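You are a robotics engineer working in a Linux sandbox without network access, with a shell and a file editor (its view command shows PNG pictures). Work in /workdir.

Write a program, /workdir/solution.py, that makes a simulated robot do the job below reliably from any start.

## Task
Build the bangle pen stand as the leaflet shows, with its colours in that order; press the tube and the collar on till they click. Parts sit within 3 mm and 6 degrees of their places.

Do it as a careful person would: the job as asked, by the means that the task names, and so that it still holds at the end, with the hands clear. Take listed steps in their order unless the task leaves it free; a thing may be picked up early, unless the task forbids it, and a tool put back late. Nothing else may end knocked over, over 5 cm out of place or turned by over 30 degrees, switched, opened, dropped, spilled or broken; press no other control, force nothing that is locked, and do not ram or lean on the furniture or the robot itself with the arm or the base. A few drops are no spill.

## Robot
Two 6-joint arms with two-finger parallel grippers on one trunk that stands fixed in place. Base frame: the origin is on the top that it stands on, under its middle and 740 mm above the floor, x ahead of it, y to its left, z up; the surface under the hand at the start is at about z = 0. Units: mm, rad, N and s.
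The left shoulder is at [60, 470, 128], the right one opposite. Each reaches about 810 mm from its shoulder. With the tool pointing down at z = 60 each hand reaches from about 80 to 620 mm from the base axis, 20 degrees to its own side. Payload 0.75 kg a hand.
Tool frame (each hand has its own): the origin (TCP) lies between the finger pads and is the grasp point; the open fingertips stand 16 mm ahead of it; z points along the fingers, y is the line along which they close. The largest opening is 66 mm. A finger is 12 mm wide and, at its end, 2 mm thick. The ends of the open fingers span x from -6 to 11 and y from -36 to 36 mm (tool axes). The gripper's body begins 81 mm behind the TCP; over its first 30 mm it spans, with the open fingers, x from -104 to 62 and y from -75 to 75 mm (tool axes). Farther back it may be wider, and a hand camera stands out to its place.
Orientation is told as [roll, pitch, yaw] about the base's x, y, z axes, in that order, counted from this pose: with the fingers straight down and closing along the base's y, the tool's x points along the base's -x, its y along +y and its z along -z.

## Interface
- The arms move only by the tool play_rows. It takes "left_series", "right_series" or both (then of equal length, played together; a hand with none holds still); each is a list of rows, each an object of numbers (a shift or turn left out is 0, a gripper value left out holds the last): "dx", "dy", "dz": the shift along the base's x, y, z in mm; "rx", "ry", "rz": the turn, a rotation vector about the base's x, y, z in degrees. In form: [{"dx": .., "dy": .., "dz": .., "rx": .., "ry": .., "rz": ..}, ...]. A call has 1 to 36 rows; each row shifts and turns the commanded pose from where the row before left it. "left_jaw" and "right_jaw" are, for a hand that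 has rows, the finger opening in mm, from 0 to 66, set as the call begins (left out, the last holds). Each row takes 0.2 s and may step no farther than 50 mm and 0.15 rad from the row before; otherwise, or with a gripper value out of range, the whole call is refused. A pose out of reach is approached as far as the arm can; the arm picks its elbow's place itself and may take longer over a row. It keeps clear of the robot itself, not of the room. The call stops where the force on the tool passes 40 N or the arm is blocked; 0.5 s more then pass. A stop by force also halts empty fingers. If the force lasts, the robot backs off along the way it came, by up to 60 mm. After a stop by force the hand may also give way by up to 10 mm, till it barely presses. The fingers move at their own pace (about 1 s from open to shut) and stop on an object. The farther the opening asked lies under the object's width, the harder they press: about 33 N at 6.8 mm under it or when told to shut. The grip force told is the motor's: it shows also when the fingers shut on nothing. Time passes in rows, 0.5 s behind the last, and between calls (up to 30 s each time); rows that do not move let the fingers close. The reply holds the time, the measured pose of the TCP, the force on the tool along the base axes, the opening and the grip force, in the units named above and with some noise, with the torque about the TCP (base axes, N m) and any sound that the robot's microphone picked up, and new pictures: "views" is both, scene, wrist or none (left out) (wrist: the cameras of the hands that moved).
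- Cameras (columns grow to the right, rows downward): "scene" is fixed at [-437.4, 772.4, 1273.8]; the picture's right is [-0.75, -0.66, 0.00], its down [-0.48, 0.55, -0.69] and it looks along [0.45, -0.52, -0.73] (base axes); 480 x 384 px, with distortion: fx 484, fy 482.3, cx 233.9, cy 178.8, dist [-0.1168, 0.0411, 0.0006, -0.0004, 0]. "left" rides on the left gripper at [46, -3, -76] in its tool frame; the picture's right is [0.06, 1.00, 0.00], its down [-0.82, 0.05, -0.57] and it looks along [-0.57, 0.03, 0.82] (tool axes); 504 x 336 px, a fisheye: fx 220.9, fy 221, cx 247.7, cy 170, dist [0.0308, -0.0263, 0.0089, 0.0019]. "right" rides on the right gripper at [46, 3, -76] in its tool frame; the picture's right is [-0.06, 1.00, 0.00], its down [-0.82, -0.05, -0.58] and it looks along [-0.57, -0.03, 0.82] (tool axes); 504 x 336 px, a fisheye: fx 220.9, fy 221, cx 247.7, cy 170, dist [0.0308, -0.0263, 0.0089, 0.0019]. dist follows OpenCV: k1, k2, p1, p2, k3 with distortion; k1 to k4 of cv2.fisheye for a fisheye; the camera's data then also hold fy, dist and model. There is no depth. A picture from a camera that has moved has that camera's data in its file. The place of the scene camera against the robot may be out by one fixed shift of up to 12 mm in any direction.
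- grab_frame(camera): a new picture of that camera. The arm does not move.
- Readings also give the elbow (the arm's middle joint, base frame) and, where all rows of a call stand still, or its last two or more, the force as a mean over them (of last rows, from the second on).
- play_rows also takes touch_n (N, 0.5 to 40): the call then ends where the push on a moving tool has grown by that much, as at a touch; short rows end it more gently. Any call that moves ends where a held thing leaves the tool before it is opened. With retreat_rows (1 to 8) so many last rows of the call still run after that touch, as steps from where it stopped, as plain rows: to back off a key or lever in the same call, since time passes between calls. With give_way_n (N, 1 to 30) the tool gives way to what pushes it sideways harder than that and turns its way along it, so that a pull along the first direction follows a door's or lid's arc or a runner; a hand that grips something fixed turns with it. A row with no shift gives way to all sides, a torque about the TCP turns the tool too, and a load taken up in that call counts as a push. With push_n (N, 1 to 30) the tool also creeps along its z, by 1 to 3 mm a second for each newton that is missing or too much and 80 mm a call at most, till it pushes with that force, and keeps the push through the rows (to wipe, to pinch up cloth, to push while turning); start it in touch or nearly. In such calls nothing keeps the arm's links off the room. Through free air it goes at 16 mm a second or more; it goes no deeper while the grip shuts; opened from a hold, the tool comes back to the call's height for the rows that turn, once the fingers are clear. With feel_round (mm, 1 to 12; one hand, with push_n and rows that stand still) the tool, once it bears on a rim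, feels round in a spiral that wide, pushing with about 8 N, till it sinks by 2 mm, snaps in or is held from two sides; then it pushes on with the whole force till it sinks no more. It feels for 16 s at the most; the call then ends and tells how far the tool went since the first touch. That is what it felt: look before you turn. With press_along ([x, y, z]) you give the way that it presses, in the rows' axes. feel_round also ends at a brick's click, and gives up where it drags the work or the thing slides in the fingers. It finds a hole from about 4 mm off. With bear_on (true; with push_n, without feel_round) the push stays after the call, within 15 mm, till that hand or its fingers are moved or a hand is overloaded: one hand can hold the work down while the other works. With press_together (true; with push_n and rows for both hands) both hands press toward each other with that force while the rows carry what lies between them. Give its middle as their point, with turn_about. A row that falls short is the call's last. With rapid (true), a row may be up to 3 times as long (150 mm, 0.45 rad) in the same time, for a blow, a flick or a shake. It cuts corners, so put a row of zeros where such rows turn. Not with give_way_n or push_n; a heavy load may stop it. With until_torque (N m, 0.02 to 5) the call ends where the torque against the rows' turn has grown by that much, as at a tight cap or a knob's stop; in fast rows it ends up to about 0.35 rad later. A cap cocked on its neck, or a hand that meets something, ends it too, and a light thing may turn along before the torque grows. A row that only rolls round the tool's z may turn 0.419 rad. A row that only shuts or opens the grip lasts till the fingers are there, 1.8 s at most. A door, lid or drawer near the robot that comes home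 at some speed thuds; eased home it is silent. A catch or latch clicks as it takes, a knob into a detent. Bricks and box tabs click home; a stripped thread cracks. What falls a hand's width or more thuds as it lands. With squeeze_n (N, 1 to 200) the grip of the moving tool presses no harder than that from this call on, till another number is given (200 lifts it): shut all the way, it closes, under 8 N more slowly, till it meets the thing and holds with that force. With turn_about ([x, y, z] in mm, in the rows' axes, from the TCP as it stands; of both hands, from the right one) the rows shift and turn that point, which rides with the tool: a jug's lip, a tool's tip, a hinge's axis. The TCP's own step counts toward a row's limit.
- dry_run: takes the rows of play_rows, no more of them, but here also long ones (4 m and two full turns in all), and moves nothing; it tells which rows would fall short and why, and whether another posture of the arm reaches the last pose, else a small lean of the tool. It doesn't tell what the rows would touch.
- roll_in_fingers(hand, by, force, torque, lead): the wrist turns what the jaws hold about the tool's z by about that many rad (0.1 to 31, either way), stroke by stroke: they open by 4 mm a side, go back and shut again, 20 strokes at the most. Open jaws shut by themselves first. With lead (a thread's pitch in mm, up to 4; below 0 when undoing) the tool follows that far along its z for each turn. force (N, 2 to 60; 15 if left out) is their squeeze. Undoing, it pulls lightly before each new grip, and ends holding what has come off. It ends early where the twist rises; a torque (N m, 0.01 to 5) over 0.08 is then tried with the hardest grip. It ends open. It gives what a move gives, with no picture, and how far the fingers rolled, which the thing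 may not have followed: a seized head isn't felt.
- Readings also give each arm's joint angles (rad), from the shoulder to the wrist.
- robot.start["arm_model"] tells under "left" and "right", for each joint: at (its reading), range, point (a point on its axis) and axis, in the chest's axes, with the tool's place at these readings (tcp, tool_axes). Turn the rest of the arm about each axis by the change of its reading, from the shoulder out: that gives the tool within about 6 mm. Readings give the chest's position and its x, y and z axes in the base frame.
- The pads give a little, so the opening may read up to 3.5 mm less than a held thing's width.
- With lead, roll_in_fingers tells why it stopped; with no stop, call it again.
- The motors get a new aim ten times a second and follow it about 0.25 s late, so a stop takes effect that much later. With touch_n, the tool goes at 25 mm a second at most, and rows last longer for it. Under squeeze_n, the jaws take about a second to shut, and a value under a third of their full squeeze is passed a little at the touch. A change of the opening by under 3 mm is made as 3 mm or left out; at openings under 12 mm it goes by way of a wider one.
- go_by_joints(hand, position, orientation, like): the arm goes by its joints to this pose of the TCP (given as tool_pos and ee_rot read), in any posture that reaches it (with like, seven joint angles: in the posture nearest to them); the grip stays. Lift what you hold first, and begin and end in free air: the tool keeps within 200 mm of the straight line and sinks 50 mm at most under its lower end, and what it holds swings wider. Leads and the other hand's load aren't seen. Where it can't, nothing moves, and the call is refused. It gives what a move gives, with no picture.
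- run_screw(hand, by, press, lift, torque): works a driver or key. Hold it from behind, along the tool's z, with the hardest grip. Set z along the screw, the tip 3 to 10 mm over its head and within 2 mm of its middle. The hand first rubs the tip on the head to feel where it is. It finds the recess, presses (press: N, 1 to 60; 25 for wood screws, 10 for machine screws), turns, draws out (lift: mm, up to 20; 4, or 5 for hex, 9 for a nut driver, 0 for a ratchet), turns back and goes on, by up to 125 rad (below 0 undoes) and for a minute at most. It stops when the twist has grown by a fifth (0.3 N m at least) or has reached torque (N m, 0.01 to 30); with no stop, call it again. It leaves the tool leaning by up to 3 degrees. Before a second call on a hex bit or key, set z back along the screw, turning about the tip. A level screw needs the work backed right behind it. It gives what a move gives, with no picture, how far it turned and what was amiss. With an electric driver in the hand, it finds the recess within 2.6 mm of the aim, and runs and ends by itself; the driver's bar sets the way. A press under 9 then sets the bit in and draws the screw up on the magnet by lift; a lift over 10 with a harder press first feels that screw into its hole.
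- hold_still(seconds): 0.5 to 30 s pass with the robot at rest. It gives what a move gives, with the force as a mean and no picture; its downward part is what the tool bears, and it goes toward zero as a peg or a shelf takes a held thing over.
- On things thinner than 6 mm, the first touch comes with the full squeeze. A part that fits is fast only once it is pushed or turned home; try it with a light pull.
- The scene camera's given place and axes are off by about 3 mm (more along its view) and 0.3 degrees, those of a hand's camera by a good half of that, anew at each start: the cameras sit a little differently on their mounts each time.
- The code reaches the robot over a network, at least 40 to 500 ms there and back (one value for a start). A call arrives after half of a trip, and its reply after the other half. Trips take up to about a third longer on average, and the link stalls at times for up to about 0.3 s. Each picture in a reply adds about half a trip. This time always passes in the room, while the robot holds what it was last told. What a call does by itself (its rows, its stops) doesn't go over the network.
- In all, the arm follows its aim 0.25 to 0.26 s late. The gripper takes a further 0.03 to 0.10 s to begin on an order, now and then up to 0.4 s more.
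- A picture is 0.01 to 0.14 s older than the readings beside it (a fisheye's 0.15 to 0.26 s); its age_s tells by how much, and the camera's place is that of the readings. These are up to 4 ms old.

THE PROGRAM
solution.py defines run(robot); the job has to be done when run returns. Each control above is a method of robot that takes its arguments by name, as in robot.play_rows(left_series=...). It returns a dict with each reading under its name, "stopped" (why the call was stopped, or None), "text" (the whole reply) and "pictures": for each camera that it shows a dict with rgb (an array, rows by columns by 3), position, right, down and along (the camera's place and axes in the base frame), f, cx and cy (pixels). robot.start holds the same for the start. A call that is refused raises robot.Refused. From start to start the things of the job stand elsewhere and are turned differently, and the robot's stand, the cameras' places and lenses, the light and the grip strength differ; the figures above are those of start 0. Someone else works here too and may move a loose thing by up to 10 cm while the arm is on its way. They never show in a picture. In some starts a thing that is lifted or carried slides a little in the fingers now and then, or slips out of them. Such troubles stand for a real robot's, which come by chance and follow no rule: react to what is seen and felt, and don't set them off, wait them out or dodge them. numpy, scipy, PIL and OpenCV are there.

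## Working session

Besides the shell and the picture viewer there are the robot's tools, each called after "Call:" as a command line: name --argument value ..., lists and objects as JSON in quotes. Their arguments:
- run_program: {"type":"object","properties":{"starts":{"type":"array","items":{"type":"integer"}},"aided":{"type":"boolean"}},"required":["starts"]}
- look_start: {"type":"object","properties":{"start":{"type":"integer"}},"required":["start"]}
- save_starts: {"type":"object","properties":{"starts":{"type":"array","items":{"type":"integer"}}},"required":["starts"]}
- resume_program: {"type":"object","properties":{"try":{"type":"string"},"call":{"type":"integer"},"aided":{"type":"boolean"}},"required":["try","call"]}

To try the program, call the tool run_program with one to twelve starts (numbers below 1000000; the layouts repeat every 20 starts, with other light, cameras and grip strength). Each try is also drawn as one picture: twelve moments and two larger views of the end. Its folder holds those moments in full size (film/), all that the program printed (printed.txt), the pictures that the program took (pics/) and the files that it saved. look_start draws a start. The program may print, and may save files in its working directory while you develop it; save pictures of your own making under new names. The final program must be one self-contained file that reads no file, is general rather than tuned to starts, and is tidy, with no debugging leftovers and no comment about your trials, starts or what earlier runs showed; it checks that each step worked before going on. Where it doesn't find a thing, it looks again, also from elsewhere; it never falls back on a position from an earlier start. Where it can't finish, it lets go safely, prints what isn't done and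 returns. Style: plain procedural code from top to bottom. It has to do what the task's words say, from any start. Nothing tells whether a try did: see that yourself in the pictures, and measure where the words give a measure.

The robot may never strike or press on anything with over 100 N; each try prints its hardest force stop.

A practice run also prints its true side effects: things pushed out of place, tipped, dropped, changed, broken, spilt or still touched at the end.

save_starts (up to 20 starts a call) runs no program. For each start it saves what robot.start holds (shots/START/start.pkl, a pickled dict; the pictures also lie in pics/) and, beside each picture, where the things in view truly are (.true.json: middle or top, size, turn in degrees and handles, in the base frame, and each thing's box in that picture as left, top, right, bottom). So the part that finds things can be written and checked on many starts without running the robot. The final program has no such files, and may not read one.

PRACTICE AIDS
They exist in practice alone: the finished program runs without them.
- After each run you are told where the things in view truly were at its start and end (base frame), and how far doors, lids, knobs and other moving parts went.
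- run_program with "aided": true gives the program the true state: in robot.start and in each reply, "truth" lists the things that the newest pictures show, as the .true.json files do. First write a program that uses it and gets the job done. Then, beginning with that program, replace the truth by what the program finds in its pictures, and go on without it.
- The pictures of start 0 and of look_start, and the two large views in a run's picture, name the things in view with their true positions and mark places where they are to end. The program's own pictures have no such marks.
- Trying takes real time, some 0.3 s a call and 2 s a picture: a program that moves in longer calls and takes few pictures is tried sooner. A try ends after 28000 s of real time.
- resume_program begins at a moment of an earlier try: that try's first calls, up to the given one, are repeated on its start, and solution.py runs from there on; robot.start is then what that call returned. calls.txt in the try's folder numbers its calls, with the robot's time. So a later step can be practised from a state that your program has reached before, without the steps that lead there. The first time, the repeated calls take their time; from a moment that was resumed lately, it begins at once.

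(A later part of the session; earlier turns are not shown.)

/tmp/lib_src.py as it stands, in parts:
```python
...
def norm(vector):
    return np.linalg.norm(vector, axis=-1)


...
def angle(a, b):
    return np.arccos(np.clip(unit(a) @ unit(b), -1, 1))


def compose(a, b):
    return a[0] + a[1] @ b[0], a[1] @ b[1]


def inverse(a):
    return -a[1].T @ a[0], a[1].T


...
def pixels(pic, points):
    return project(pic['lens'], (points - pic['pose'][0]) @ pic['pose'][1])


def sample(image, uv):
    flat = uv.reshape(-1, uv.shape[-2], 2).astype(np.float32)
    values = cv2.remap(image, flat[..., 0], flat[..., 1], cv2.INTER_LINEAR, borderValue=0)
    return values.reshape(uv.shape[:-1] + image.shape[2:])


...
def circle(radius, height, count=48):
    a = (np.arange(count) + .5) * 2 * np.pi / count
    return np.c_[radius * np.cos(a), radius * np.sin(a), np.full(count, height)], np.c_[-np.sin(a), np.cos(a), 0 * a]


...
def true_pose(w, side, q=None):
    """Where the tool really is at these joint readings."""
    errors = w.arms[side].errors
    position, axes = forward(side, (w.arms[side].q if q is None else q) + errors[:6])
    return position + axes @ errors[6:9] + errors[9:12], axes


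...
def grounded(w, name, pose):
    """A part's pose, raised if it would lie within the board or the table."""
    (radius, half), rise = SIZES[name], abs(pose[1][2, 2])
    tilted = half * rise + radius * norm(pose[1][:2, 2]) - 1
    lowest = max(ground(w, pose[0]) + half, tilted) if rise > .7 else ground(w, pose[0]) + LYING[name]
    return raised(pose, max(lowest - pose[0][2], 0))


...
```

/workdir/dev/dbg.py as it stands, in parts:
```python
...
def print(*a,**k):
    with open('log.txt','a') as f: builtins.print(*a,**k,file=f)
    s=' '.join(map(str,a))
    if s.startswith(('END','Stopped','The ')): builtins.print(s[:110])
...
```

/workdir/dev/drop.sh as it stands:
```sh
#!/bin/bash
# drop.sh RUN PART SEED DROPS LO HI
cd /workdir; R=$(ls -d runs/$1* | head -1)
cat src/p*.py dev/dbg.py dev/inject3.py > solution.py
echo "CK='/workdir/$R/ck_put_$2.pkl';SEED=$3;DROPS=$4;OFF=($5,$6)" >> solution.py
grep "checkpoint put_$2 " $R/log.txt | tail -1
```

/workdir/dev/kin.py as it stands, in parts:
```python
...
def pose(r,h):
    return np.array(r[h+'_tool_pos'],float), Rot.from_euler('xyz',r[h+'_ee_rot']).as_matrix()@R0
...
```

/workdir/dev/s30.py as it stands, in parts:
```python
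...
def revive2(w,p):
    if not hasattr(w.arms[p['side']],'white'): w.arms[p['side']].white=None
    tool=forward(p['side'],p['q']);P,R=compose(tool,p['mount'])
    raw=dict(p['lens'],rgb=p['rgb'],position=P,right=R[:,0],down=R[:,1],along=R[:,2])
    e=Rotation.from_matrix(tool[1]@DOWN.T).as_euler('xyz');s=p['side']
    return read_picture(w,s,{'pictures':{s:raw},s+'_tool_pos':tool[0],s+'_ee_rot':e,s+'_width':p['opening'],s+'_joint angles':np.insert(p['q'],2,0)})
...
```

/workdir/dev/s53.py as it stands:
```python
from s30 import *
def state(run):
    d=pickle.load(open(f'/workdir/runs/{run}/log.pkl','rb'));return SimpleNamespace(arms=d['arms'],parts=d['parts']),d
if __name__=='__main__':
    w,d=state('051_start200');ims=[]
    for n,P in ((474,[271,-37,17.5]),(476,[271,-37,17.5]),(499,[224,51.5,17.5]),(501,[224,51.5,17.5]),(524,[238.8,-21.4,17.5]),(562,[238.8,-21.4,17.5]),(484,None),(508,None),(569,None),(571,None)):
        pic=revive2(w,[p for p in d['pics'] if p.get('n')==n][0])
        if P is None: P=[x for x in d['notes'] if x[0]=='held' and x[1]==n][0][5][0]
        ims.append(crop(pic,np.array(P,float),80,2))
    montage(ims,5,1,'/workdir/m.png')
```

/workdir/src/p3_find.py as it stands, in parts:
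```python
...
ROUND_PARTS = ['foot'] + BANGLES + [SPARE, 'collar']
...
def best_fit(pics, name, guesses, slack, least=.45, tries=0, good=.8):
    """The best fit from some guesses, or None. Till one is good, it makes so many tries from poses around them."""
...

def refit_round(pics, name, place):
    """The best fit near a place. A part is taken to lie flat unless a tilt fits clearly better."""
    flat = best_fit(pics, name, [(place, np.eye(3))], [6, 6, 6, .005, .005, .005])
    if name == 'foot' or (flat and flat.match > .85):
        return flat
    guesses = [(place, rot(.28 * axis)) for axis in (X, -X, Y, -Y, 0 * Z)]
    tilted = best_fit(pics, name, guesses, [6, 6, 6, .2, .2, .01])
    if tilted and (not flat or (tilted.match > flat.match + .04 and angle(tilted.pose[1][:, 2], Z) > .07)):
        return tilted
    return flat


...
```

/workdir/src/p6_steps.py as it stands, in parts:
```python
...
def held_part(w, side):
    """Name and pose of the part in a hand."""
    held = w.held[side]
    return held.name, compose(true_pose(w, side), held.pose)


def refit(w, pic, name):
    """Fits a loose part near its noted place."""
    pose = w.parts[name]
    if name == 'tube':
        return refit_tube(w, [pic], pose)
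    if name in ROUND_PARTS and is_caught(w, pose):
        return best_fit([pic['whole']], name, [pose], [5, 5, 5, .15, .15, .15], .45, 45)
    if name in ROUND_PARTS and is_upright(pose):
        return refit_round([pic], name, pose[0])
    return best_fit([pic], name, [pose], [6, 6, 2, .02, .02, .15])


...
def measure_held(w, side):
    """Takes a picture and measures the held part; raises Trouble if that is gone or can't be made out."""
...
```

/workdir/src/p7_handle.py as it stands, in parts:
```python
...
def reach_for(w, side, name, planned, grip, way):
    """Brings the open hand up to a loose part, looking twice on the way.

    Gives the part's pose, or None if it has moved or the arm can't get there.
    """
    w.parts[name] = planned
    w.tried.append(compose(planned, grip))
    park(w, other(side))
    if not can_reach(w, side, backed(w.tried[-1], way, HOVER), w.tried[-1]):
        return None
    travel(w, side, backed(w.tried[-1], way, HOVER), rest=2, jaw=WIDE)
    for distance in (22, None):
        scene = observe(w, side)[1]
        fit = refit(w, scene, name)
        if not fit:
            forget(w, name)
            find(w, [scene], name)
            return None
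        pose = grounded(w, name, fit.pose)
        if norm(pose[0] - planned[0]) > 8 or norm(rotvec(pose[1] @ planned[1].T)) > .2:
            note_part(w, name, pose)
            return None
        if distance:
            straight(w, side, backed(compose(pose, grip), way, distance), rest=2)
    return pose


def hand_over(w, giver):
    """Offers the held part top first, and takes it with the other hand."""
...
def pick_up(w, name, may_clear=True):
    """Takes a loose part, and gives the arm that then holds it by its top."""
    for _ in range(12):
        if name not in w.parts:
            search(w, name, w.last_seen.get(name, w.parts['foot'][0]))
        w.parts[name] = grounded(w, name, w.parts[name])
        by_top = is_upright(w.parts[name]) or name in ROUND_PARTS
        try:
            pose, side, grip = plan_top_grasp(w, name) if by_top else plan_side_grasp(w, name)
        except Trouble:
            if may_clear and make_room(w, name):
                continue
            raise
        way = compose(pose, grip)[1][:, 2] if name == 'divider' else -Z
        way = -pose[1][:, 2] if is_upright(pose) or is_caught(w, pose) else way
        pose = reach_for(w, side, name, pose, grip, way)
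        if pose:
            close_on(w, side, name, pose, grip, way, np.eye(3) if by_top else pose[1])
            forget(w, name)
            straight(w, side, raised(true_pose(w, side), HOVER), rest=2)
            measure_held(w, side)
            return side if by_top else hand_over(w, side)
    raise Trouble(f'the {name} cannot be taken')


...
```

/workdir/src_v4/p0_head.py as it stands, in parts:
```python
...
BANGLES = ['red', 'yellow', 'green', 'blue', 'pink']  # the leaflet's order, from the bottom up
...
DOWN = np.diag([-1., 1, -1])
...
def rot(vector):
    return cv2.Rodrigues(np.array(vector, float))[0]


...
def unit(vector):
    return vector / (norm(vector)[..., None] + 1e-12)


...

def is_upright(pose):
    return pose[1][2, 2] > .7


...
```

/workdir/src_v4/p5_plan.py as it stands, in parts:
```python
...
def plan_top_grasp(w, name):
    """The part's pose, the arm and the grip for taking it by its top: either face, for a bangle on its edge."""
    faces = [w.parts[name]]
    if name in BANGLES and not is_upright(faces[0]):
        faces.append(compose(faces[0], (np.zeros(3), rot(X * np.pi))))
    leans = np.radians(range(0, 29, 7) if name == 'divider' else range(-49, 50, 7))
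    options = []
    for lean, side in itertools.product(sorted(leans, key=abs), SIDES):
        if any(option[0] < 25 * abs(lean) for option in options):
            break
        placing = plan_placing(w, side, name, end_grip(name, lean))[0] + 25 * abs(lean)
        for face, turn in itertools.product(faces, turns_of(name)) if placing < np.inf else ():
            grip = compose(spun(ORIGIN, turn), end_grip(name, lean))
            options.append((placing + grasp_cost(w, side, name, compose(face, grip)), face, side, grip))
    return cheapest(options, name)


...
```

View /workdir/m.png

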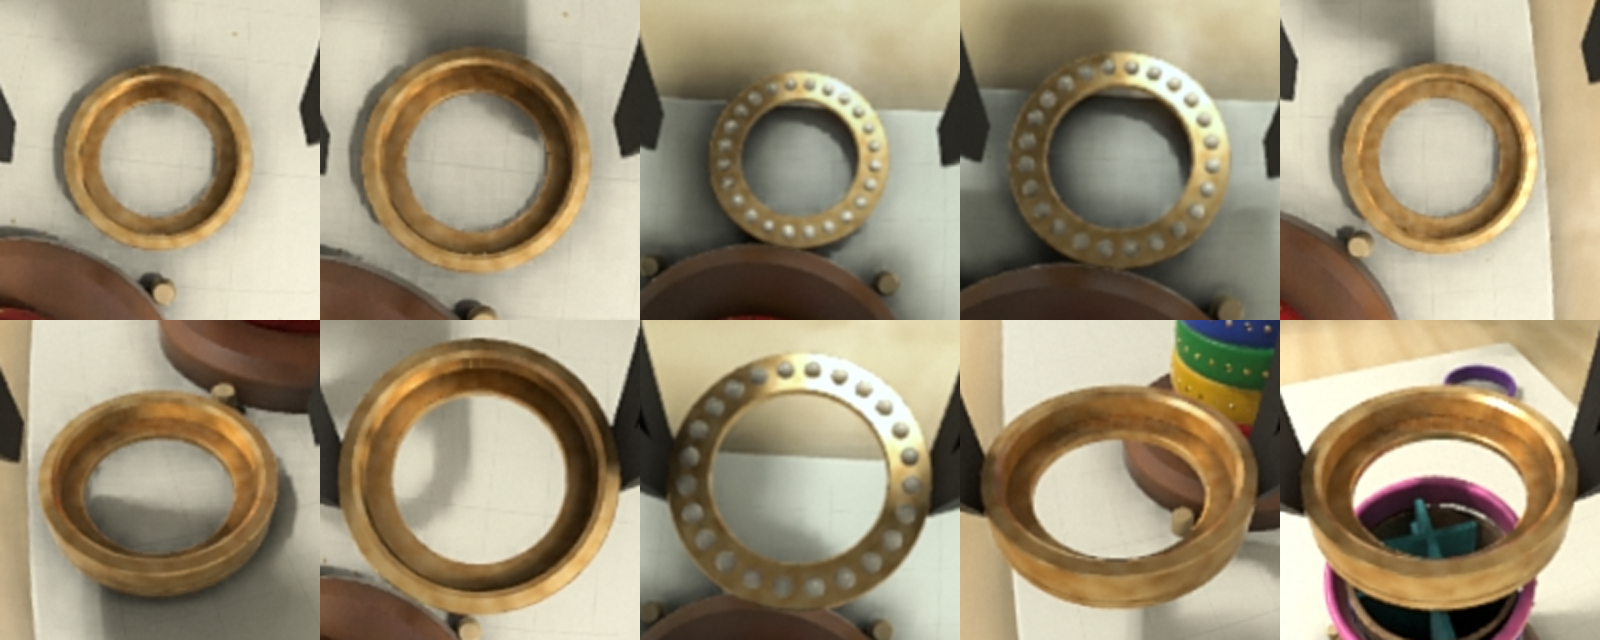

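```bash
cd /workdir/dev; cat > s54.py <<'E'
from s53 import *
def spec(pic,pose,r=24.3):
    c=sample(pic['rgb'],pixels(pic,circle(r,6,128)[0]@pose[1].T+pose[0])[None])[0]+10
    return abs(np.fft.rfft(np.log(c[:,0]/c[:,2])))/64
out=[]
for run in sorted(r.split('/')[-2] for r in glob.glob('/workdir/runs/*/log.pkl')):
    if int(run[:3])<27: continue
    try: w,d=state(run)
    except Exception: continue
    N=[x for x in d['notes'] if x[0]=='held' and x[3]=='collar']
    for x in (N if run[:3]>='050' else N[:1]):
        ps=[p for p in d['pics'] if p.get('n')==x[1]]
        if not ps: continue
        pic=revive2(w,ps[0]);pic['pose']=compose(inverse(true_pose(w,pic['side'],pic['q'])),pic['pose'])
        S=spec(pic,x[4]);out.append((run,x[1],x[6] and x[6][1],int(S[15:30].argmax()+15),round(float(S[22]),3),round(float(norm(S[20:25])),3),round(float(np.degrees(angle(pic['pose'][0]-x[4][0],x[4][1][:,2]))))))
up=[o for o in out if not o[2] or o[2]<100];print(len(up),'k',np.bincount([o[3] for o in up])[15:]);print(*sorted(up,key=lambda o:o[5])[:6],sep='\n');print('median',np.median([o[5] for o in up]))
print(*[o for o in out if o not in up],sep='\n')
E
python s54.py
```

```text
58 k [ 0  0  0  0  0  0  0  0  7 51]
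('027_start123', 306, 1, 23, 0.051, 0.138, 29)
('050_start200', 665, 48, 24, 0.052, 0.14, 60)
('027_start127', 307, 1, 24, 0.044, 0.158, 28)
('029_start143', 300, 1, 23, 0.054, 0.16, 27)
('047_start196', 313, 1, 23, 0.062, 0.161, 28)
('051_start200', 404, 63, 24, 0.007, 0.161, 25)
median 0.203
('051_start200', 484, 179, 16, 0.01, 0.017, 9)
('051_start200', 569, 180, 15, 0.019, 0.026, 45)
('051_start200', 571, 178, 22, 0.032, 0.045, 45)
('051_start200', 576, 178, 21, 0.01, 0.021, 32)
('051_start200', 577, 178, 15, 0.015, 0.026, 32)
('051_start200', 580, 167, 15, 0.012, 0.02, 33)
('051_start200', 588, 180, 15, 0.006, 0.022, 28)
```

```bash
cd /workdir; python - <<'E'
p='src/p0_head.py';s=open(p).read()
s=s.replace('''def is_upright(pose):''','''def turned_over(pose):
    return pose[0], pose[1] @ DOWN


def is_upright(pose):''')
open(p,'w').write(s)
p='src/p2_shapes.py';s=open(p).read()
s+='''

def shows_pearls(pic, pose):
    """Whether the collar's upper face is the one with the 24 pearls: its colour then changes that often all round."""
    colours = sample(pic['rgb'], pixels(pic, circle(24.3, 6, 128)[0] @ pose[1].T + pose[0])[None])[0] + 10
    return norm(np.fft.rfft(np.log(colours[:, 0] / colours[:, 2]))[22:27]) / 64 > .08
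'''
open(p,'w').write(s)
p='src/p3_find.py';s=open(p).read()
old=s[s.index("def refit_round"):s.index("    if name == 'foot' or (flat")]
new='''def refit_round(pics, name, place):
    """The best fit near a place. A part is taken to lie flat unless a tilt fits clearly better.

    The collar may lie on its pearls; which face is up is settled later, in the hand.
    """
    level, slack = (place, np.eye(3)), [6, 6, 6, .005, .005, .005]
    flat = best_fit(pics, name, [level], slack)
    over = name == 'collar' and best_fit(pics, name, [turned_over(level)], slack)
    if over and (not flat or over.match > flat.match + .08):
        flat, over.pose = over, turned_over(over.pose)
'''
s=s.replace(old,new);open(p,'w').write(s)
p='src/p5_plan.py';s=open(p).read()
s=s.replace("either face, for a bangle on its edge.","either face, for a ring on its edge.")
s=s.replace('''    if name in BANGLES and not is_upright(faces[0]):
        faces.append(compose(faces[0], (np.zeros(3), rot(X * np.pi))))
''','''    if name in ROUND_PARTS and not is_upright(faces[0]):
        faces.append(turned_over(faces[0]))
''')
open(p,'w').write(s)
p='src/p6_steps.py';s=open(p).read()
s=s.replace("[5, 5, 5, .15, .15, .15], .45, 45)","[5, 5, 5, .15, .15, .04], .45, 45)")
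open(p,'w').write(s)
p='src/p7_handle.py';s=open(p).read()
s=s.replace('''            measure_held(w, side)
            return side if by_top else hand_over(w, side)
''','''            pic = measure_held(w, side)['whole']
            if name == 'collar' and not shows_pearls(pic, held_part(w, side)[1]):
                w.held[side].pose, w.held[side].resting, by_top = turned_over(w.held[side].pose), DOWN, False
            return side if by_top else hand_over(w, side)
''')
open(p,'w').write(s)
E
dev/drop.sh 048_start200 collar 3 7 16 28
```

```text
== checkpoint put_collar call 352 t 735.2
```

Call:
resume_program --try "048_start200" --call 352 --aided true

```text
start 200: the program ran to its end; ended at 1676 s after 331 calls; force stops 0; side effects: none; picture: runs/052_start200/film.png
truly, at the start (base frame, mm): red silk bangle middle [323.0, 157.0, 20.0], turned -19.0 degrees; yellow silk bangle middle [174.0, -173.0, 14.0], turned -24.0 degrees; green silk bangle middle [438.0, -20.0, 20.0], turned 14.0 degrees; blue silk bangle middle [177.0, 63.0, 14.0], turned 64.0 degrees; pink silk bangle middle [280.0, -223.0, 20.0], turned -168.0 degrees; card divider middle [433.0, 65.0, 58.0], turned -107.0 degrees; card tube middle [424.0, 165.0, 37.0], turned 155.0 degrees; pearl collar middle [447.0, -120.0, 18.0], turned 36.0 degrees; round foot middle [303.0, 40.0, 25.0], turned -90.0 degrees; cream work board middle [343.0, 40.0, 10.0], turned -90.0 degrees; purple silk bangle middle [413.0, 240.0, 20.0], turned -90.0 degrees; pen stand leaflet middle [621.0, 24.0, 133.0], turned -86.0 degrees
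truly, at the end (base frame, mm): red silk bangle middle [303.0, 40.0, 36.0], turned -79.0 degrees; yellow silk bangle middle [302.0, 41.0, 51.0], turned -41.0 degrees; green silk bangle middle [302.0, 41.0, 66.0], turned 35.0 degrees; blue silk bangle middle [303.0, 41.0, 81.0], turned 94.0 degrees; pink silk bangle middle [303.0, 41.0, 96.0], turned -138.0 degrees; card divider middle [301.0, 40.0, 84.0], turned 180.0 degrees; card tube middle [302.0, 40.0, 70.0], turned 159.0 degrees; pearl collar middle [302.0, 40.0, 111.0], turned -42.0 degrees; round foot middle [302.0, 40.0, 25.0], turned -90.0 degrees; cream work board middle [343.0, 40.0, 10.0], turned -90.0 degrees; purple silk bangle middle [413.0, 240.0, 20.0], turned -90.0 degrees; pen stand leaflet middle [621.0, 24.0, 133.0], turned -86.0 degrees; thin bangle middle [258.0, 720.0, 18.0], turned -90.0 degrees; thin bangle middle [356.0, 720.0, 18.0], turned -90.0 degrees; bangle rest middle [258.0, 720.0, 8.0], turned -90.0 degrees
END calls 683 t 1676.1
```

```bash
cd /workdir; cat > dev/dl.sh <<'E'
#!/bin/bash
grep -v "axis\|glide\|checkpoint\|NOT IN\|inplace [a-z]* [TF]" /workdir/runs/$1*/log.txt | sed 's/\.0\b//g; s/\]) (\[.*, 25\].*/])/; s/, array([^)]*)//' | cut -c1-${2:-150} | head -${3:-80}
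E
chmod +x dev/dl.sh; dev/dl.sh 052
```

```text
   XX DROP 0 19 31 call 364 inplace False ([320, 52, 111], 61, 85, [72, 149])
  reach left collar lean 0
  [367] refit collar ('[319.1  55.1 110.4] ax[43.9 23.  28.8]', 0.88, 0.99) ([320, 52, 111], 61, 85, [72, 149])
  [369] refit collar ('[319.9  55.8 111.4] ax[44.4 23.6 27.5]', 0.73, 0.99) ([320, 52, 111], 61, 85, [72, 149])
   closed [374] tcp [331.   61.2 119.4] lag [  0.7   1.9 -22.6] F [10.7, -7.8, 0] w 58 13.1
  [376] held l collar [ 0.4 -1.3 14.8] ax[ -0.1   1.2 -57.3] m0.79 v0.90 | rel [ 16.7  11.9 162.8] ax[43.7 23.3 28.9] w 58 ([320, 52, 162], 60, 83, [1
   XX TAKEN 376 ([320, 52, 162], 60, 83, [124, 200])
   XX DROP 1 17 209 call 388 inplace False ([292, 35, 117], 40, -15, [86, 147])
  SEARCH collar [286.8  36.3 160.5]
  SEARCH found 391 [284.3  10.7  41.9] ax[37.3 43.4 -2.8] ([292, 35, 117], 40, -15, [86, 147])
  reach right collar lean 35
  [396] refit collar None ([292, 35, 117], 40, -15, [86, 147])
  reach left collar lean 35
  [402] refit collar None ([292, 35, 117], 40, -15, [86, 147])
  SEARCH collar [493.6 120.5   7.9]
  SEARCH found 407 [291.7  37.2 115.5] ax[-32.6 -16.6  44.1] ([292, 35, 117], 40, -15, [86, 147])
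  reach left collar lean 0
  [410] refit collar ('[292.   37.5 116.6] ax[-30.  -17.7  45.5]', 0.84, 0.99) ([292, 35, 117], 40, -15, [86, 147])
  [412] refit collar ('[292.   37.7 116. ] ax[-30.8 -16.7  45.4]', 0.65, 0.99) ([292, 35, 117], 40, -15, [86, 147])
   closed [417] tcp [285.2  34.1 127.3] lag [ -0.5   2.4 -19.1] F [-0.4, 2.3, 0] w 58 14.4
  [419] held l collar [ 0.   0.3 13.4] ax[ -2.2  -1.5 -57.2] m0.66 v0.88 | rel [-11.5  -5.4 167. ] ax[-32.1 -17.3  44.2] w 58 ([292, 35, 167], 40, -14
   XX TAKEN 419 ([292, 35, 167], 40, -14, [137, 197])
   XX DROP 2 18 172 call 431 inplace False ([293, 41, 117], 33, 88, [96, 138])
  reach left collar lean 0
   MOVED collar [289.4  51.9 125.3] [292.6  44.5 118.2] ([293, 41, 117], 33, 88, [96, 138])
  [435] refit collar ('[293.6  43.7 116.7] ax[-31.1   1.9  48.1]', 0.79, 0.99) ([293, 41, 117], 33, 88, [96, 138])
  reach left collar lean 0
  [438] refit collar ('[292.9  44.8 118.6] ax[-22.8   0.9  52.6]', 0.7, 0.99) ([293, 41, 117], 33, 88, [96, 138])
  reach left collar lean 0
  [442] refit collar ('[292.   44.1 117.1] ax[-25.    3.6  51.5]', 0.74, 0.99) ([293, 41, 117], 33, 88, [96, 138])
  [444] refit collar ('[292.5  44.5 117. ] ax[-30.5   0.4  48.5]', 0.79, 0.99) ([293, 41, 117], 33, 88, [96, 138])
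  reach left collar lean 0
  [447] refit collar ('[292.4  44.1 116.6] ax[-30.3   1.5  48.6]', 0.82, 0.99) ([293, 41, 117], 33, 88, [96, 138])
  reach left collar lean 0
  [451] refit collar ('[293.5  44.5 117. ] ax[-31.1   1.8  48.1]', 0.74, 0.99) ([293, 41, 117], 33, 88, [96, 138])
  [453] refit collar ('[293.4  44.7 117.3] ax[-31.3   1.5  48. ]', 0.7, 0.99) ([293, 41, 117], 33, 88, [96, 138])
   closed [457] tcp [287.1  44.7 127.9] lag [-0.1  1.3 -9.1] F [-1, 3, 3] w 58 14.1
  [459] held l collar [ 1.1 -0.1 11.9] ax[  0.3   0.7 -57.3] m0.75 v0.89 | rel [-10.2   1.3 167.6] ax[-31.3   1.6  48. ] w 58 ([294, 42, 167], 33, 88,
   XX TAKEN 459 ([294, 42, 167], 33, 88, [146, 188])
   XX DROP 3 21 41 call 471 inplace False ([375, 85, 18], 180, -141, [12, 23])
  reach left collar lean 14
  [475] refit collar ('[374.4  89.1  19.3] ax[ 0.   0.1 57.3]', 0.88, 0.99) ([375, 85, 18], 180, -141, [12, 23])
  [477] refit collar ('[374.7  89.3  19. ] ax[ 0.1  0.1 57.3]', 0.85, 0.99) ([375, 85, 18], 180, -141, [12, 23])
   closed [484] tcp [376.4  91.6  30.1] lag [ -3.8   3.3 -22.8] F [1.4, -2.6, -0.2] w 58.3 13.6
  [486] held l collar [-0.2 -1.2 13.8] ax[ 33.1  -2.8 -46.7] m0.61 v0.90 | rel [72.1 45.7 70.1] ax[-18.4  -9.6  53.4] w 58.3 ([376, 86, 71], 180, -141
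  handover left
  [489] held l collar [-0.3 -0.6 10.3] ax[-12.9  -0.1  55.8] m0.90 v0.90 | rel [ 35.3 -40.5 167.9] ax[-21.  -53.    6.2] w 58.3 ([338, -1, 168], 82, 1
   closed [500] tcp [332.6  -8.6 171.2] lag [ -3.6  -1.3 -10.3] F [-2.9, -6.2, -0.3] w 57.4 13.9
  [504] held r collar [-1.1  0.2 15.3] ax[-14.    1.1 -55.5] m0.84 v0.84 | rel [ 36.7 -39.6 165.4] ax[-20.  -53.2   7.5] w 57.4 ([338, 0, 164], 83, 16
   XX TAKEN 505 ([339, 0, 164], 83, 161, [129, 199])
   XX DROP 4 23 155 call 518 inplace False ([242, 91, 22], 171, 127, [10, 34])
  reach left collar lean 14
  [522] refit collar ('[242.6  95.   12.7] ax[-4.5 -4.  57. ]', 0.54, 0.99) ([242, 91, 22], 171, 127, [10, 34])
  [524] refit collar ('[242.3  93.7  15. ] ax[-0.1  0.  57.3]', 0.53, 0.99) ([242, 91, 22], 171, 127, [10, 34])
   closed [529] tcp [237.7  92.8  30.8] lag [ 0.6 -0.1 -5.1] F [-0.2, -1.6, 5.1] w 58.3 13.9
  [531] held l collar [ 1.9 -1.5 12.3] ax[ 42.   -0.9 -38.9] m0.64 v0.89 | rel [-59.5  45.6  72.7] ax[ 23.9 -17.2  49.1] w 58.3 ([242, 87, 75], 171, 1
  handover left
  [534] held l collar [-1.4  0.1  8.1] ax[-9.1  2.7 56.5] m0.69 v0.89 | rel [ 39.7 -41.6 166.1] ax[-27.1 -50.1   6.2] w 58.3 ([343, -2, 166], 86, -17,
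   closed [546] tcp [335.9  -6.2 168.7] lag [ -1.9   0.8 -19.6] F [-1.5, -0.6, 0] w 58 14
  [550] held r collar [-2.1  0.4 12.7] ax[-14.1  -0.3 -55.5] m0.84 v0.83 | rel [ 42.2 -41.2 166.2] ax[-27.4 -50.1   4.3] w 58 ([344, -2, 165], 86, -17
   XX TAKEN 551 ([344, -1, 167], 86, -17, [129, 204])
   MOVED collar [318.7  43.  112.7] [316.2  45.4 116.5] ([318, 39, 114], 49, -157, [81, 147])
   XX DROP 5 19 344 call 564 inplace False ([318, 39, 114], 49, -157, [81, 147])
  reach left collar lean 28
  [567] refit collar ('[318.1  42.5 115. ] ax[42.9 -7.7 37.2]', 0.8, 0.99) ([318, 39, 114], 49, -157, [81, 147])
  reach left collar lean 35
  [571] refit collar ('[318.   42.1 114.1] ax[36.5 -4.2 44. ]', 0.91, 0.99) ([318, 39, 114], 49, -157, [81, 147])
  reach left collar lean 28
  [575] refit collar ('[318.8  42.5 115.5] ax[40.5 -7.7 39.8]', 0.7, 0.99) ([318, 39, 114], 49, -157, [81, 147])
   MOVED collar [318.   42.1 114.1] [318.   42.4 119.1] ([318, 39, 114], 49, -157, [81, 147])
  [577] refit collar ('[318.   42.4 114.1] ax[42.9 -7.3 37.3]', 0.83, 0.99) ([318, 39, 114], 49, -157, [81, 147])
   MOVED collar [318.   42.4 119.1] [318.   42.4 114.1] ([318, 39, 114], 49, -157, [81, 147])
  reach right collar lean 28
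  [581] refit collar ('[319.   42.1 115.2] ax[42.9 -6.4 37.4]', 0.81, 0.99) ([318, 39, 114], 49, -157, [81, 147])
  reach left collar lean 28
  [585] refit collar ('[318.4  42.4 114.6] ax[42.9 -7.5 37.2]', 0.8, 0.99) ([318, 39, 114], 49, -157, [81, 147])
  reach left collar lean 28
  [589] refit collar ('[319.   41.7 115.2] ax[39.5 -1.4 41.4]', 0.81, 0.99) ([318, 39, 114], 49, -157, [81, 147])
  [591] refit collar ('[318.   42.  114.6] ax[34.8 -0.8 45.5]', 0.85, 0.99) ([318, 39, 114], 49, -157, [81, 147])
  reach left collar lean 35
```

```bash
cd /workdir; dev/dl.sh 052 120 200 | grep "XX" | tail -4; python - <<'E'
p='src/p0_head.py';s=open(p).read()
s=s.replace('''def is_upright(pose):''','''def aligned(pose, like):
    """A round part's pose, with its face and its turn about its own axis as near as can be to those of `like`."""
    old, new = like[1][:, 2], pose[1][:, 2] * np.sign(pose[1][:, 2] @ like[1][:, 2])
    return pose[0], rot(unit(np.cross(old, new)) * angle(old, new)) @ like[1]


def is_upright(pose):''')
open(p,'w').write(s)
p='src/p7_handle.py';s=open(p).read()
s=s.replace('''        pose = grounded(w, name, fit.pose)
''','''        pose = grounded(w, name, aligned(fit.pose, planned) if name in ROUND_PARTS else fit.pose)
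''')
s=s.replace('''            pic = measure_held(w, side)['whole']
            if name == 'collar' and not shows_pearls(pic, held_part(w, side)[1]):
                w.held[side].pose, w.held[side].resting, by_top = turned_over(w.held[side].pose), DOWN, False
''','''            held, gripped = w.held[side], w.held[side].pose
            pic = measure_held(w, side)['whole']
            if name == 'collar' and not shows_pearls(pic, held_part(w, side)[1]):
                held.pose, held.resting, by_top = turned_over(gripped), DOWN, False
''')
open(p,'w').write(s)
E
dev/drop.sh 048_start173 yellow 4 7 6 26
```

```text
   XX TAKEN 611 ([318, 40, 165], 47, -158, [134, 197])
   XX DROP 6 20 251 call 623 inplace False ([290, 24, 110], 62, -177, [73, 148])
   XX TAKEN 636 ([291, 24, 162], 62, -177, [124, 200])
   XX FINAL True ([302, 40, 111], 0, -42, [105, 116])
== checkpoint put_yellow call 170 t 381.6
```

Call:
resume_program --try "048_start173" --call 170 --aided true

```text
start 173: the program ran to its end; ended at 1019 s after 260 calls; force stops 0; side effects: none; picture: runs/053_start173/film.png
truly, at the start (base frame, mm): red silk bangle middle [303.0, 260.0, 20.0], turned -90.0 degrees; yellow silk bangle middle [225.0, -63.0, 20.0], turned -70.0 degrees; green silk bangle middle [348.0, -91.0, 20.0], turned 83.0 degrees; blue silk bangle middle [181.0, 139.0, 14.0], turned 12.0 degrees; pink silk bangle middle [165.0, 29.0, 8.0], turned 1.0 degrees; card divider middle [441.0, 147.0, 58.0], turned -74.0 degrees; card tube middle [392.0, 76.0, 37.0], turned -179.0 degrees; pearl collar middle [457.0, -129.0, 18.0], turned 135.0 degrees; round foot middle [303.0, 40.0, 25.0], turned -90.0 degrees; cream work board middle [343.0, 40.0, 10.0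], turned -90.0 degrees; purple silk bangle middle [413.0, 240.0, 20.0], turned -90.0 degrees; pen stand leaflet middle [613.0, 40.0, 133.0], turned -90.0 degrees
truly, at the end (base frame, mm): red silk bangle middle [304.0, 41.0, 36.0], turned -93.0 degrees; yellow silk bangle middle [303.0, 40.0, 51.0], turned -28.0 degrees; green silk bangle middle [348.0, -93.0, 20.0], turned 83.0 degrees; blue silk bangle middle [284.0, 279.0, 20.0], turned 71.0 degrees; pink silk bangle middle [406.0, 119.0, 20.0], turned 32.0 degrees; card divider middle [284.0, 158.0, 58.0], turned -60.0 degrees; card tube middle [303.0, 40.0, 70.0], turned 25.0 degrees; pearl collar middle [457.0, -129.0, 18.0], turned 135.0 degrees; round foot middle [303.0, 40.0, 25.0], turned -90.0 degrees; cream work board middle [343.0, 40.0, 10.0], turned -90.0 degrees; purple silk bangle middle [413.0, 240.0, 20.0], turned -90.0 degrees; pen stand leaflet middle [613.0, 40.0, 133.0], turned -90.0 degrees
END calls 430 t 1019.1
```

```bash
cd /workdir; dev/dl.sh 053 130 70
```

```text
   XX DROP 0 16 339 call 182 inplace False ([366, 30, 29], 161, -124, [9, 48])
  SEARCH yellow [325.2  34.7 148.6]
  SEARCH found 185 [367.6  28.6  29.5] ax[18.9 -3.4 54. ] ([366, 30, 29], 161, -124, [9, 48])
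  reach left yellow lean 14
  [189] refit yellow ('[367.7  28.2  29.4] ax[16.5 -3.7 54.7]', 0.83, 0.92) ([366, 30, 29], 161, -124, [9, 48])
  [191] refit yellow ('[367.9  28.6  29.9] ax[16.  -2.5 55. ]', 0.68, 0.93) ([366, 30, 29], 161, -124, [9, 48])
   closed [196] tcp [368.   29.2  43.5] lag [ -3.6   6.5 -22.6] F [6.4, -9.3, 1] w 57.8 15
  [198] held l yellow [ 0.7 -1.5 14.3] ax[ 16.8  -1.1 -54.8] m0.85 v0.87 | rel [63.2 -9.4 78.7] ax[18.6 -1.5 54.2] w 57.8 ([366, 3
   XX TAKEN 198 ([366, 31, 78], 162, -125, [59, 98])
   XX DROP 1 18 29 call 212 inplace False ([350, 86, 28], 18, 162, [9, 48])
  reach left yellow lean 0
  [216] refit yellow ('[352.4  83.8  28.8] ax[10.6  9.9 55.4]', 0.65, 0.91) ([350, 86, 28], 18, 162, [9, 48])
   MOVED yellow [348.5  79.1  19.5] [352.4  83.8  28.8] ([350, 86, 28], 18, 162, [9, 48])
  reach left yellow lean 0
  [220] refit yellow ('[352.6  84.5  28.7] ax[12.2 13.8 54.3]', 0.78, 0.99) ([350, 86, 28], 18, 162, [9, 48])
  [222] refit yellow ('[352.5  84.7  28.7] ax[12.8 13.  54.3]', 0.69, 0.99) ([350, 86, 28], 18, 162, [9, 48])
   closed [227] tcp [354.6  87.8  38.7] lag [-4.2  3.6 -6.6] F [-1.3, 3.3, 2.3] w 57.1 15.4
  [229] held l yellow [ 0.1 -2.  10.4] ax[  1.1   0.2 -57.3] m0.72 v0.81 | rel [47.5 43.5 82. ] ax[12.  13.8 54.3] w 57.1 ([351, 8
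   XX TAKEN 229 ([351, 83, 81], 19, 162, [61, 101])
   XX DROP 2 9 289 call 241 inplace False ([351, -33, 20], 180, 5, [12, 27])
  reach right yellow lean 14
  [244] refit yellow ('[352.6 -34.   19.8] ax[-0.  -0.1 57.3]', 0.66, 0.99) ([351, -33, 20], 180, 5, [12, 27])
  [246] refit yellow ('[352.8 -34.2  20.1] ax[-0.  -0.1 57.3]', 0.67, 0.99) ([351, -33, 20], 180, 5, [12, 27])
   closed [251] tcp [352.7 -37.6  31.6] lag [-1.4  0.1 -6.1] F [-1.9, -2.2, 4.3] w 57.8 14.9
  [253] held r yellow [-0.5 -0.  12.6] ax[-14.1   0.4 -55.5] m0.63 v0.85 | rel [ 47.5 -72.4  72.6] ax[-1.   0.  57.3] w 57.8 ([352
   XX TAKEN 253 ([352, -33, 73], 179, 5, [65, 80])
   XX DROP 3 24 196 call 265 inplace False ([213, -6, 20], 0, -118, [12, 27])
  reach left yellow lean 0
  [268] refit yellow ('[213.8  -7.2  15.9] ax[-0.1  0.1 57.3]', 0.61, 0.99) ([213, -6, 20], 0, -118, [12, 27])
  [270] refit yellow ('[214.9  -7.7  18.9] ax[-0.1  0.1 57.3]', 0.51, 0.99) ([213, -6, 20], 0, -118, [12, 27])
   closed [275] tcp [212.9  -6.4  30.5] lag [-5.2  4.8 -7. ] F [-1.8, 9.1, 2.6] w 57.8 14.9
  [277] held l yellow [ 1.9 -1.2 11.2] ax[  1.1   1.  -57.3] m0.67 v0.84 | rel [-89.7 -46.7  68.9] ax[ 0.2  0.9 57.3] w 57.8 ([214
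   XX TAKEN 277 ([214, -6, 69], 1, -118, [61, 77])
   XX DROP 4 22 155 call 289 inplace False ([232, 89, 20], 180, 102, [12, 27])
  reach left blue lean 0
   closed [300] tcp [180.1 137.8  25. ] lag [-5.5  2.9 -4.4] F [0.7, -3.6, 6.5] w 57.1 15.3
  [302] held l blue [ 0.   0.9 10.9] ax[ -1.2  -0.2 -57.3] m0.74 v0.82 | rel [-121.2   97.2   66.7] ax[-14.6   0.8  55.4] w 57.1 (
  reach left pink lean 0
   closed [325] tcp [165.9  28.8  21.1] lag [-4.3  4.1 -5.4] F [0.4, 0.7, 6.3] w 57.8 14.8
  [327] held l pink [-0.5  1.  13.3] ax[  0.8   0.4 -57.3] m0.87 v0.87 | rel [-136.6  -11.7   59.9] ax[ 0.3  1.1 57.3] w 57.8 ([16
  reach left yellow lean 14
  [346] refit yellow ('[234.2  87.8  21.4] ax[ 9.2  0.2 56.6]', 0.79, 0.99) ([232, 89, 20], 180, 102, [12, 27])
  [348] refit yellow ('[233.5  87.9  19.4] ax[ 0.  -0.1 57.3]', 0.6, 0.97) ([232, 89, 20], 180, 102, [12, 27])
   closed [353] tcp [232.2  88.5  32.5] lag [-5.   3.2 -4.2] F [-0.1, -3.1, 6.9] w 58.1 15
  [355] held l yellow [ 0.2 -1.7 12.9] ax[  5.2   3.1 -57. ] m0.78 v0.83 | rel [-71.3  48.8  72. ] ax[-0.3  0.6 57.3] w 58.1 ([232
   XX TAKEN 355 ([232, 89, 72], 179, 102, [64, 80])
   XX DROP 5 25 133 call 368 inplace False ([261, 110, 24], 8, -159, [11, 36])
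  reach left yellow lean 0
  [373] refit yellow ('[263.9 109.7  16.7] ax[ 0.   0.1 57.3]', 0.53, 0.99) ([261, 110, 24], 8, -159, [11, 36])
  [375] refit yellow ('[262.7 109.3  22.8] ax[-1.4  7.5 56.8]', 0.7, 0.99) ([261, 110, 24], 8, -159, [11, 36])
   closed [379] tcp [263.1 110.1  35. ] lag [-4.4  3.5 -5.1] F [0.7, -2.3, 6.4] w 57.1 15.1
  [381] held l yellow [ 0.5 -2.6 10.7] ax[ -7.1   1.6 -56.8] m0.73 v0.80 | rel [-40.4  67.4  75.9] ax[ 0.9  9.1 56.6] w 57.1 ([263
   XX TAKEN 381 ([263, 107, 75], 9, -158, [62, 89])
   XX DROP 6 18 64 call 394 inplace False ([345, 115, 20], 180, -131, [12, 27])
  reach left yellow lean 14
  [398] refit yellow ('[347.3 113.   19.8] ax[ 0.   0.2 57.3]', 0.59, 0.99) ([345, 115, 20], 180, -131, [12, 27])
  [400] refit yellow ('[346.7 113.1  19.2] ax[-0.1  0.3 57.3]', 0.49, 0.99) ([345, 115, 20], 180, -131, [12, 27])
   closed [404] tcp [350.2 114.3  31.8] lag [-3.9  3.9 -5.2] F [-1.6, 2.3, 5] w 57.4 15.8
  [406] held l yellow [-0.3 -0.5 13.2] ax[-14.1   1.2 -55.5] m0.65 v0.83 | rel [44.6 72.5 70.9] ax[-1.1  0.7 57.3] w 57.4 ([348, 1
   XX TAKEN 406 ([348, 113, 71], 179, -130, [63, 79])
  [408] held l yellow [-2.4  0.4 12.1] ax[-14.4   0.7 -55.5] m0.87 v0.83 | rel [  1.3   0.5 141. ] ax[-0.1 -1.6 57.3] w 57.4 ([305
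  [412] held l yellow [-2.4  0.5 12.5] ax[-14.1   0.9 -55.5] m0.83 v0.85 | rel [  0.8   0.2 128.6] ax[ 0.2  0.  57.3] w 57.4 ([304
  [418] held l yellow [-2.7  0.7 12.5] ax[-14.1   0.6 -55.5] m0.56 v0.84 | rel [  0.3   0.  109.7] ax[-0.  -0.2 57.3] w 57.4 ([303
   XX FINAL True ([303, 40, 51], 180, -28, [43, 58])
END calls 430 t 1019.1
```

```bash
cd /workdir; dev/drop.sh 048_start200 divider 5 6 2 14
```

```text
== checkpoint put_divider call 315 t 664.2
```

Call:
resume_program --try "048_start200" --call 315 --aided true

```text
start 200: the program ran to its end; ended at 1609 s after 377 calls; force stops 0; side effects: none; picture: runs/054_start200/film.png
truly, at the start (base frame, mm): red silk bangle middle [323.0, 157.0, 20.0], turned -19.0 degrees; yellow silk bangle middle [174.0, -173.0, 14.0], turned -24.0 degrees; green silk bangle middle [438.0, -20.0, 20.0], turned 14.0 degrees; blue silk bangle middle [177.0, 63.0, 14.0], turned 64.0 degrees; pink silk bangle middle [280.0, -223.0, 20.0], turned -168.0 degrees; card divider middle [433.0, 65.0, 58.0], turned -107.0 degrees; card tube middle [424.0, 165.0, 37.0], turned 155.0 degrees; pearl collar middle [447.0, -120.0, 18.0], turned 36.0 degrees; round foot middle [303.0, 40.0, 25.0], turned -90.0 degrees; cream work board middle [343.0, 40.0, 10.0], turned -90.0 degrees; purple silk bangle middle [413.0, 240.0, 20.0], turned -90.0 degrees; pen stand leaflet middle [621.0, 24.0, 133.0], turned -86.0 degrees
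truly, at the end (base frame, mm): red silk bangle middle [304.0, 40.0, 36.0], turned -80.0 degrees; yellow silk bangle middle [303.0, 41.0, 51.0], turned -42.0 degrees; green silk bangle middle [303.0, 40.0, 66.0], turned 35.0 degrees; blue silk bangle middle [304.0, 40.0, 81.0], turned 93.0 degrees; pink silk bangle middle [303.0, 40.0, 96.0], turned -147.0 degrees; card divider middle [303.0, 41.0, 84.0], turned 179.0 degrees; card tube middle [303.0, 40.0, 70.0], turned 159.0 degrees; pearl collar middle [447.0, -120.0, 18.0], turned 36.0 degrees; round foot middle [303.0, 40.0, 25.0], turned -90.0 degrees; cream work board middle [343.0, 40.0, 10.0], turned -90.0 degrees; purple silk bangle middle [413.0, 240.0, 20.0], turned -90.0 degrees; pen stand leaflet middle [621.0, 24.0, 133.0], turned -86.0 degrees
END calls 692 t 1609.2
```

```bash
cd /workdir; dev/dl.sh 054 130 70
```

```text
   !![319] heard: thud
   XX DROP 0 12 290 call 328 inplace False ([217, 115, 28], 90, -100, [-3, 59])
  SEARCH divider [304.5  33.9 176.5]
  SEARCH found 335 [201.1 150.9  14.6] ax[ 9.2 56.4  3.8] ([217, 115, 28], 90, -100, [-3, 59])
  reach right divider lean 101
   !![337] right hand would fall short: row 6, 7, 8, 9, 10, 11, 12 (row 6: the arm would meet the robot's body; short by 33 mm and
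  reach left divider lean 86
  [340] refit divider None ([217, 115, 28], 90, -100, [-3, 59])
  [340] refit divider None ([217, 115, 28], 90, -100, [-3, 59])
  SEARCH divider [201.1 150.9  27.5]
  SEARCH found 346 [199.  118.1  17.2] ax[-56.5   9.2  -1. ] ([217, 115, 28], 90, -100, [-3, 59])
  reach left divider lean 91
  [349] refit divider ('[195.8 121.6  27.7] ax[-56.5   9.5  -0.2]', 0.71, 0.8) ([217, 115, 28], 90, -100, [-3, 59])
  [349] refit divider ('[195.8 121.6  27.7] ax[-56.5   9.5  -0.2]', 0.71, 0.8) ([217, 115, 28], 90, -100, [-3, 59])
   MOVED divider [199.  118.1  17.2] [195.8 121.6  27.7] ([217, 115, 28], 90, -100, [-3, 59])
  reach left divider lean 120
  [352] refit divider ('[196.3 122.8  29.2] ax[-56.7   8.4  -1.1]', 0.55, 0.99) ([217, 115, 28], 90, -100, [-3, 59])
  [352] refit divider ('[196.3 122.8  29.2] ax[-56.7   8.4  -1.1]', 0.55, 0.99) ([217, 115, 28], 90, -100, [-3, 59])
  [354] refit divider ('[195.6 122.5  29. ] ax[-56.7   8.4  -1. ]', 0.55, 0.99) ([217, 115, 28], 90, -100, [-3, 59])
  [354] refit divider ('[195.6 122.5  29. ] ax[-56.7   8.4  -1. ]', 0.55, 0.99) ([217, 115, 28], 90, -100, [-3, 59])
   closed [361] tcp [223.2 131.7  44. ] lag [-1.9  3.3 -8.3] F [-5.7, 4.2, 1.7] w 0.9 29.2
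  [363] held l divider [12.9 -0.7 28.8] ax[50.1 -0.2 27.8] m0.50 v0.65 | rel [-106.8   78.    81.8] ax[-56.5   9.2  -1.4] w 0.9 ([
  handover left
  [366] held l divider [14.4 -2.  30.7] ax[50.  -0.1 28.1] m0.52 v0.62 | rel [-79.3 -44.3 127.7] ax[ 28.3 -47.6  14.7] w 0.9 ([215
   closed [378] tcp [243.2 -38.3 155.1] lag [-1.2 -1.5 -6. ] F [-0.8, -1.6, 0.4] w 0 22.8
   XX measure_held the divider is not to be seen in the hand
   XX FAILED the divider is not to be seen in the hand
  SEARCH divider [225.6   0.7 128.1]
  SEARCH found 389 [213.7  13.5  27.7] ax[-25.2  51.4  -1.7] ([215, 10, 28], 90, 27, [-3, 59])
  reach right divider lean 92
  [393] refit divider ('[214.2  12.7  30. ] ax[-23.9  52.   -1.7]', 0.9, 0.99) ([215, 10, 28], 90, 27, [-3, 59])
  [393] refit divider ('[214.2  12.7  30. ] ax[-23.9  52.   -1.7]', 0.9, 0.99) ([215, 10, 28], 90, 27, [-3, 59])
  [395] refit divider ('[214.6  12.6  29.6] ax[-24.6  51.8  -1. ]', 0.9, 0.99) ([215, 10, 28], 90, 27, [-3, 59])
  [395] refit divider ('[214.6  12.6  29.6] ax[-24.6  51.8  -1. ]', 0.9, 0.99) ([215, 10, 28], 90, 27, [-3, 59])
   closed [401] tcp [206.3  -6.6  45.3] lag [-1.6 -3.6 -7.4] F [-1.1, -7.1, 1.9] w 1.2 15
  [403] held r divider [-14.7  -0.4  21.5] ax[-57.3   0.1  -1.5] m0.82 v0.54 | rel [-88.1 -28.7  80.6] ax[-26.2  51.    0.9] w 1.2
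  handover right
  [405] held r divider [-15.   -0.4  21.2] ax[-57.2  -0.2  -2.5] m0.86 v0.52 | rel [ 39.6 -47.5 173. ] ax[23.3 40.  33.8] w 1.2 ([
   closed [419] tcp [347.8  36.8 201.8] lag [ -1.4   1.9 -15.1] F [-6.8, 5.1, -0.5] w 1.2 13.8
  [423] held l divider [-14.6  -0.8  42.4] ax[  1.7  -0.1 -57.3] m0.88 v0.54 | rel [ 40.  -44.8 178.6] ax[21.8 41.3 33.3] w 1.2 ([
   XX TAKEN 424 ([344, -5, 179], 55, 57, [134, 224])
   !![428] heard: thud
   XX DROP 1 3 103 call 438 inplace False ([378, -36, 28], 90, 35, [-3, 59])
  reach right divider lean 120
  [441] refit divider ('[377.7 -32.6  29.5] ax[-31.9  47.6  -1.5]', 0.93, 0.99) ([378, -36, 28], 90, 35, [-3, 59])
  [441] refit divider ('[377.7 -32.6  29.5] ax[-31.9  47.6  -1.5]', 0.93, 0.99) ([378, -36, 28], 90, 35, [-3, 59])
  [443] refit divider ('[377.8 -32.   29.1] ax[-31.8  47.6  -1.7]', 0.95, 0.99) ([378, -36, 28], 90, 35, [-3, 59])
  [443] refit divider ('[377.8 -32.   29.1] ax[-31.8  47.6  -1.7]', 0.95, 0.99) ([378, -36, 28], 90, 35, [-3, 59])
   closed [449] tcp [380.4 -60.4  43.8] lag [-3.3 -3.2 -7.8] F [-3.4, -5, 1.8] w 0.9 29.1
  [451] held r divider [13.   0.4 28.6] ax[49.2 -0.2 29.3] m0.89 v0.61 | rel [ 75.3 -75.3  80.3] ax[-31.5  47.8  -2.6] w 0.9 ([379
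  handover right
  [453] held r divider [13.9 -0.  28.3] ax[49.3  0.  29.2] m0.89 v0.62 | rel [ 37.2 -43.2 169.5] ax[-16.2  27.9  47.3] w 0.9 ([338
   closed [464] tcp [318.7  32.3 199.6] lag [-0.9 -0.4 -9.4] F [-1.8, 2, 1.2] w 1.2 19.5
  [468] held l divider [-12.2   0.5  48. ] ax[ -0.4  -0.1 -57.3] m0.81 v0.54 | rel [ 33.7 -41.2 163.9] ax[-15.4  25.1  49.2] w 0.9
   XX TAKEN 469 ([338, -2, 161], 30, 29, [110, 212])
   !![472] heard: thud
   XX DROP 2 3 147 call 482 inplace False ([383, -32, 28], 90, 35, [-3, 59])
  reach right divider lean 120
  [485] refit divider ('[383.  -28.4  29. ] ax[-31.8  47.6  -1.7]', 0.93, 0.99) ([383, -32, 28], 90, 35, [-3, 59])
  [485] refit divider ('[383.  -28.4  29. ] ax[-31.8  47.6  -1.7]', 0.93, 0.99) ([383, -32, 28], 90, 35, [-3, 59])
  [487] refit divider ('[382.9 -28.   29.3] ax[-31.8  47.7  -1.9]', 0.94, 0.99) ([383, -32, 28], 90, 35, [-3, 59])
  [487] refit divider ('[382.9 -28.   29.3] ax[-31.8  47.7  -1.9]', 0.94, 0.99) ([383, -32, 28], 90, 35, [-3, 59])
   closed [493] tcp [385.7 -53.9  45.2] lag [-3.7 -0.7 -6.7] F [-2, -3.8, 2.9] w 0.9 28.4
  [495] held r divider [11.3  0.2 28.4] ax[48.9 -0.2 29.8] m0.87 v0.62 | rel [ 79.8 -69.4  82.1] ax[-30.9  48.2  -2.9] w 0.9 ([384
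  handover right
  [497] held r divider [11.9 -0.2 28.7] ax[48.9 -0.  29.8] m0.90 v0.61 | rel [ 37.1 -41.8 171.7] ax[-16.4  28.   47.3] w 0.9 ([338
   closed [508] tcp [320.   32.  201.6] lag [ -2.1   2.9 -14.3] F [-3.2, 7, 1] w 0.9 28.4
  [512] held l divider [-12.4   0.5  47.5] ax[ -0.1  -0.1 -57.3] m0.81 v0.52 | rel [ 35.5 -41.8 167.8] ax[-15.4  24.9  49.3] w 0.9
   XX TAKEN 513 ([340, -3, 167], 30, 29, [116, 217])
   !![516] heard: thud
```

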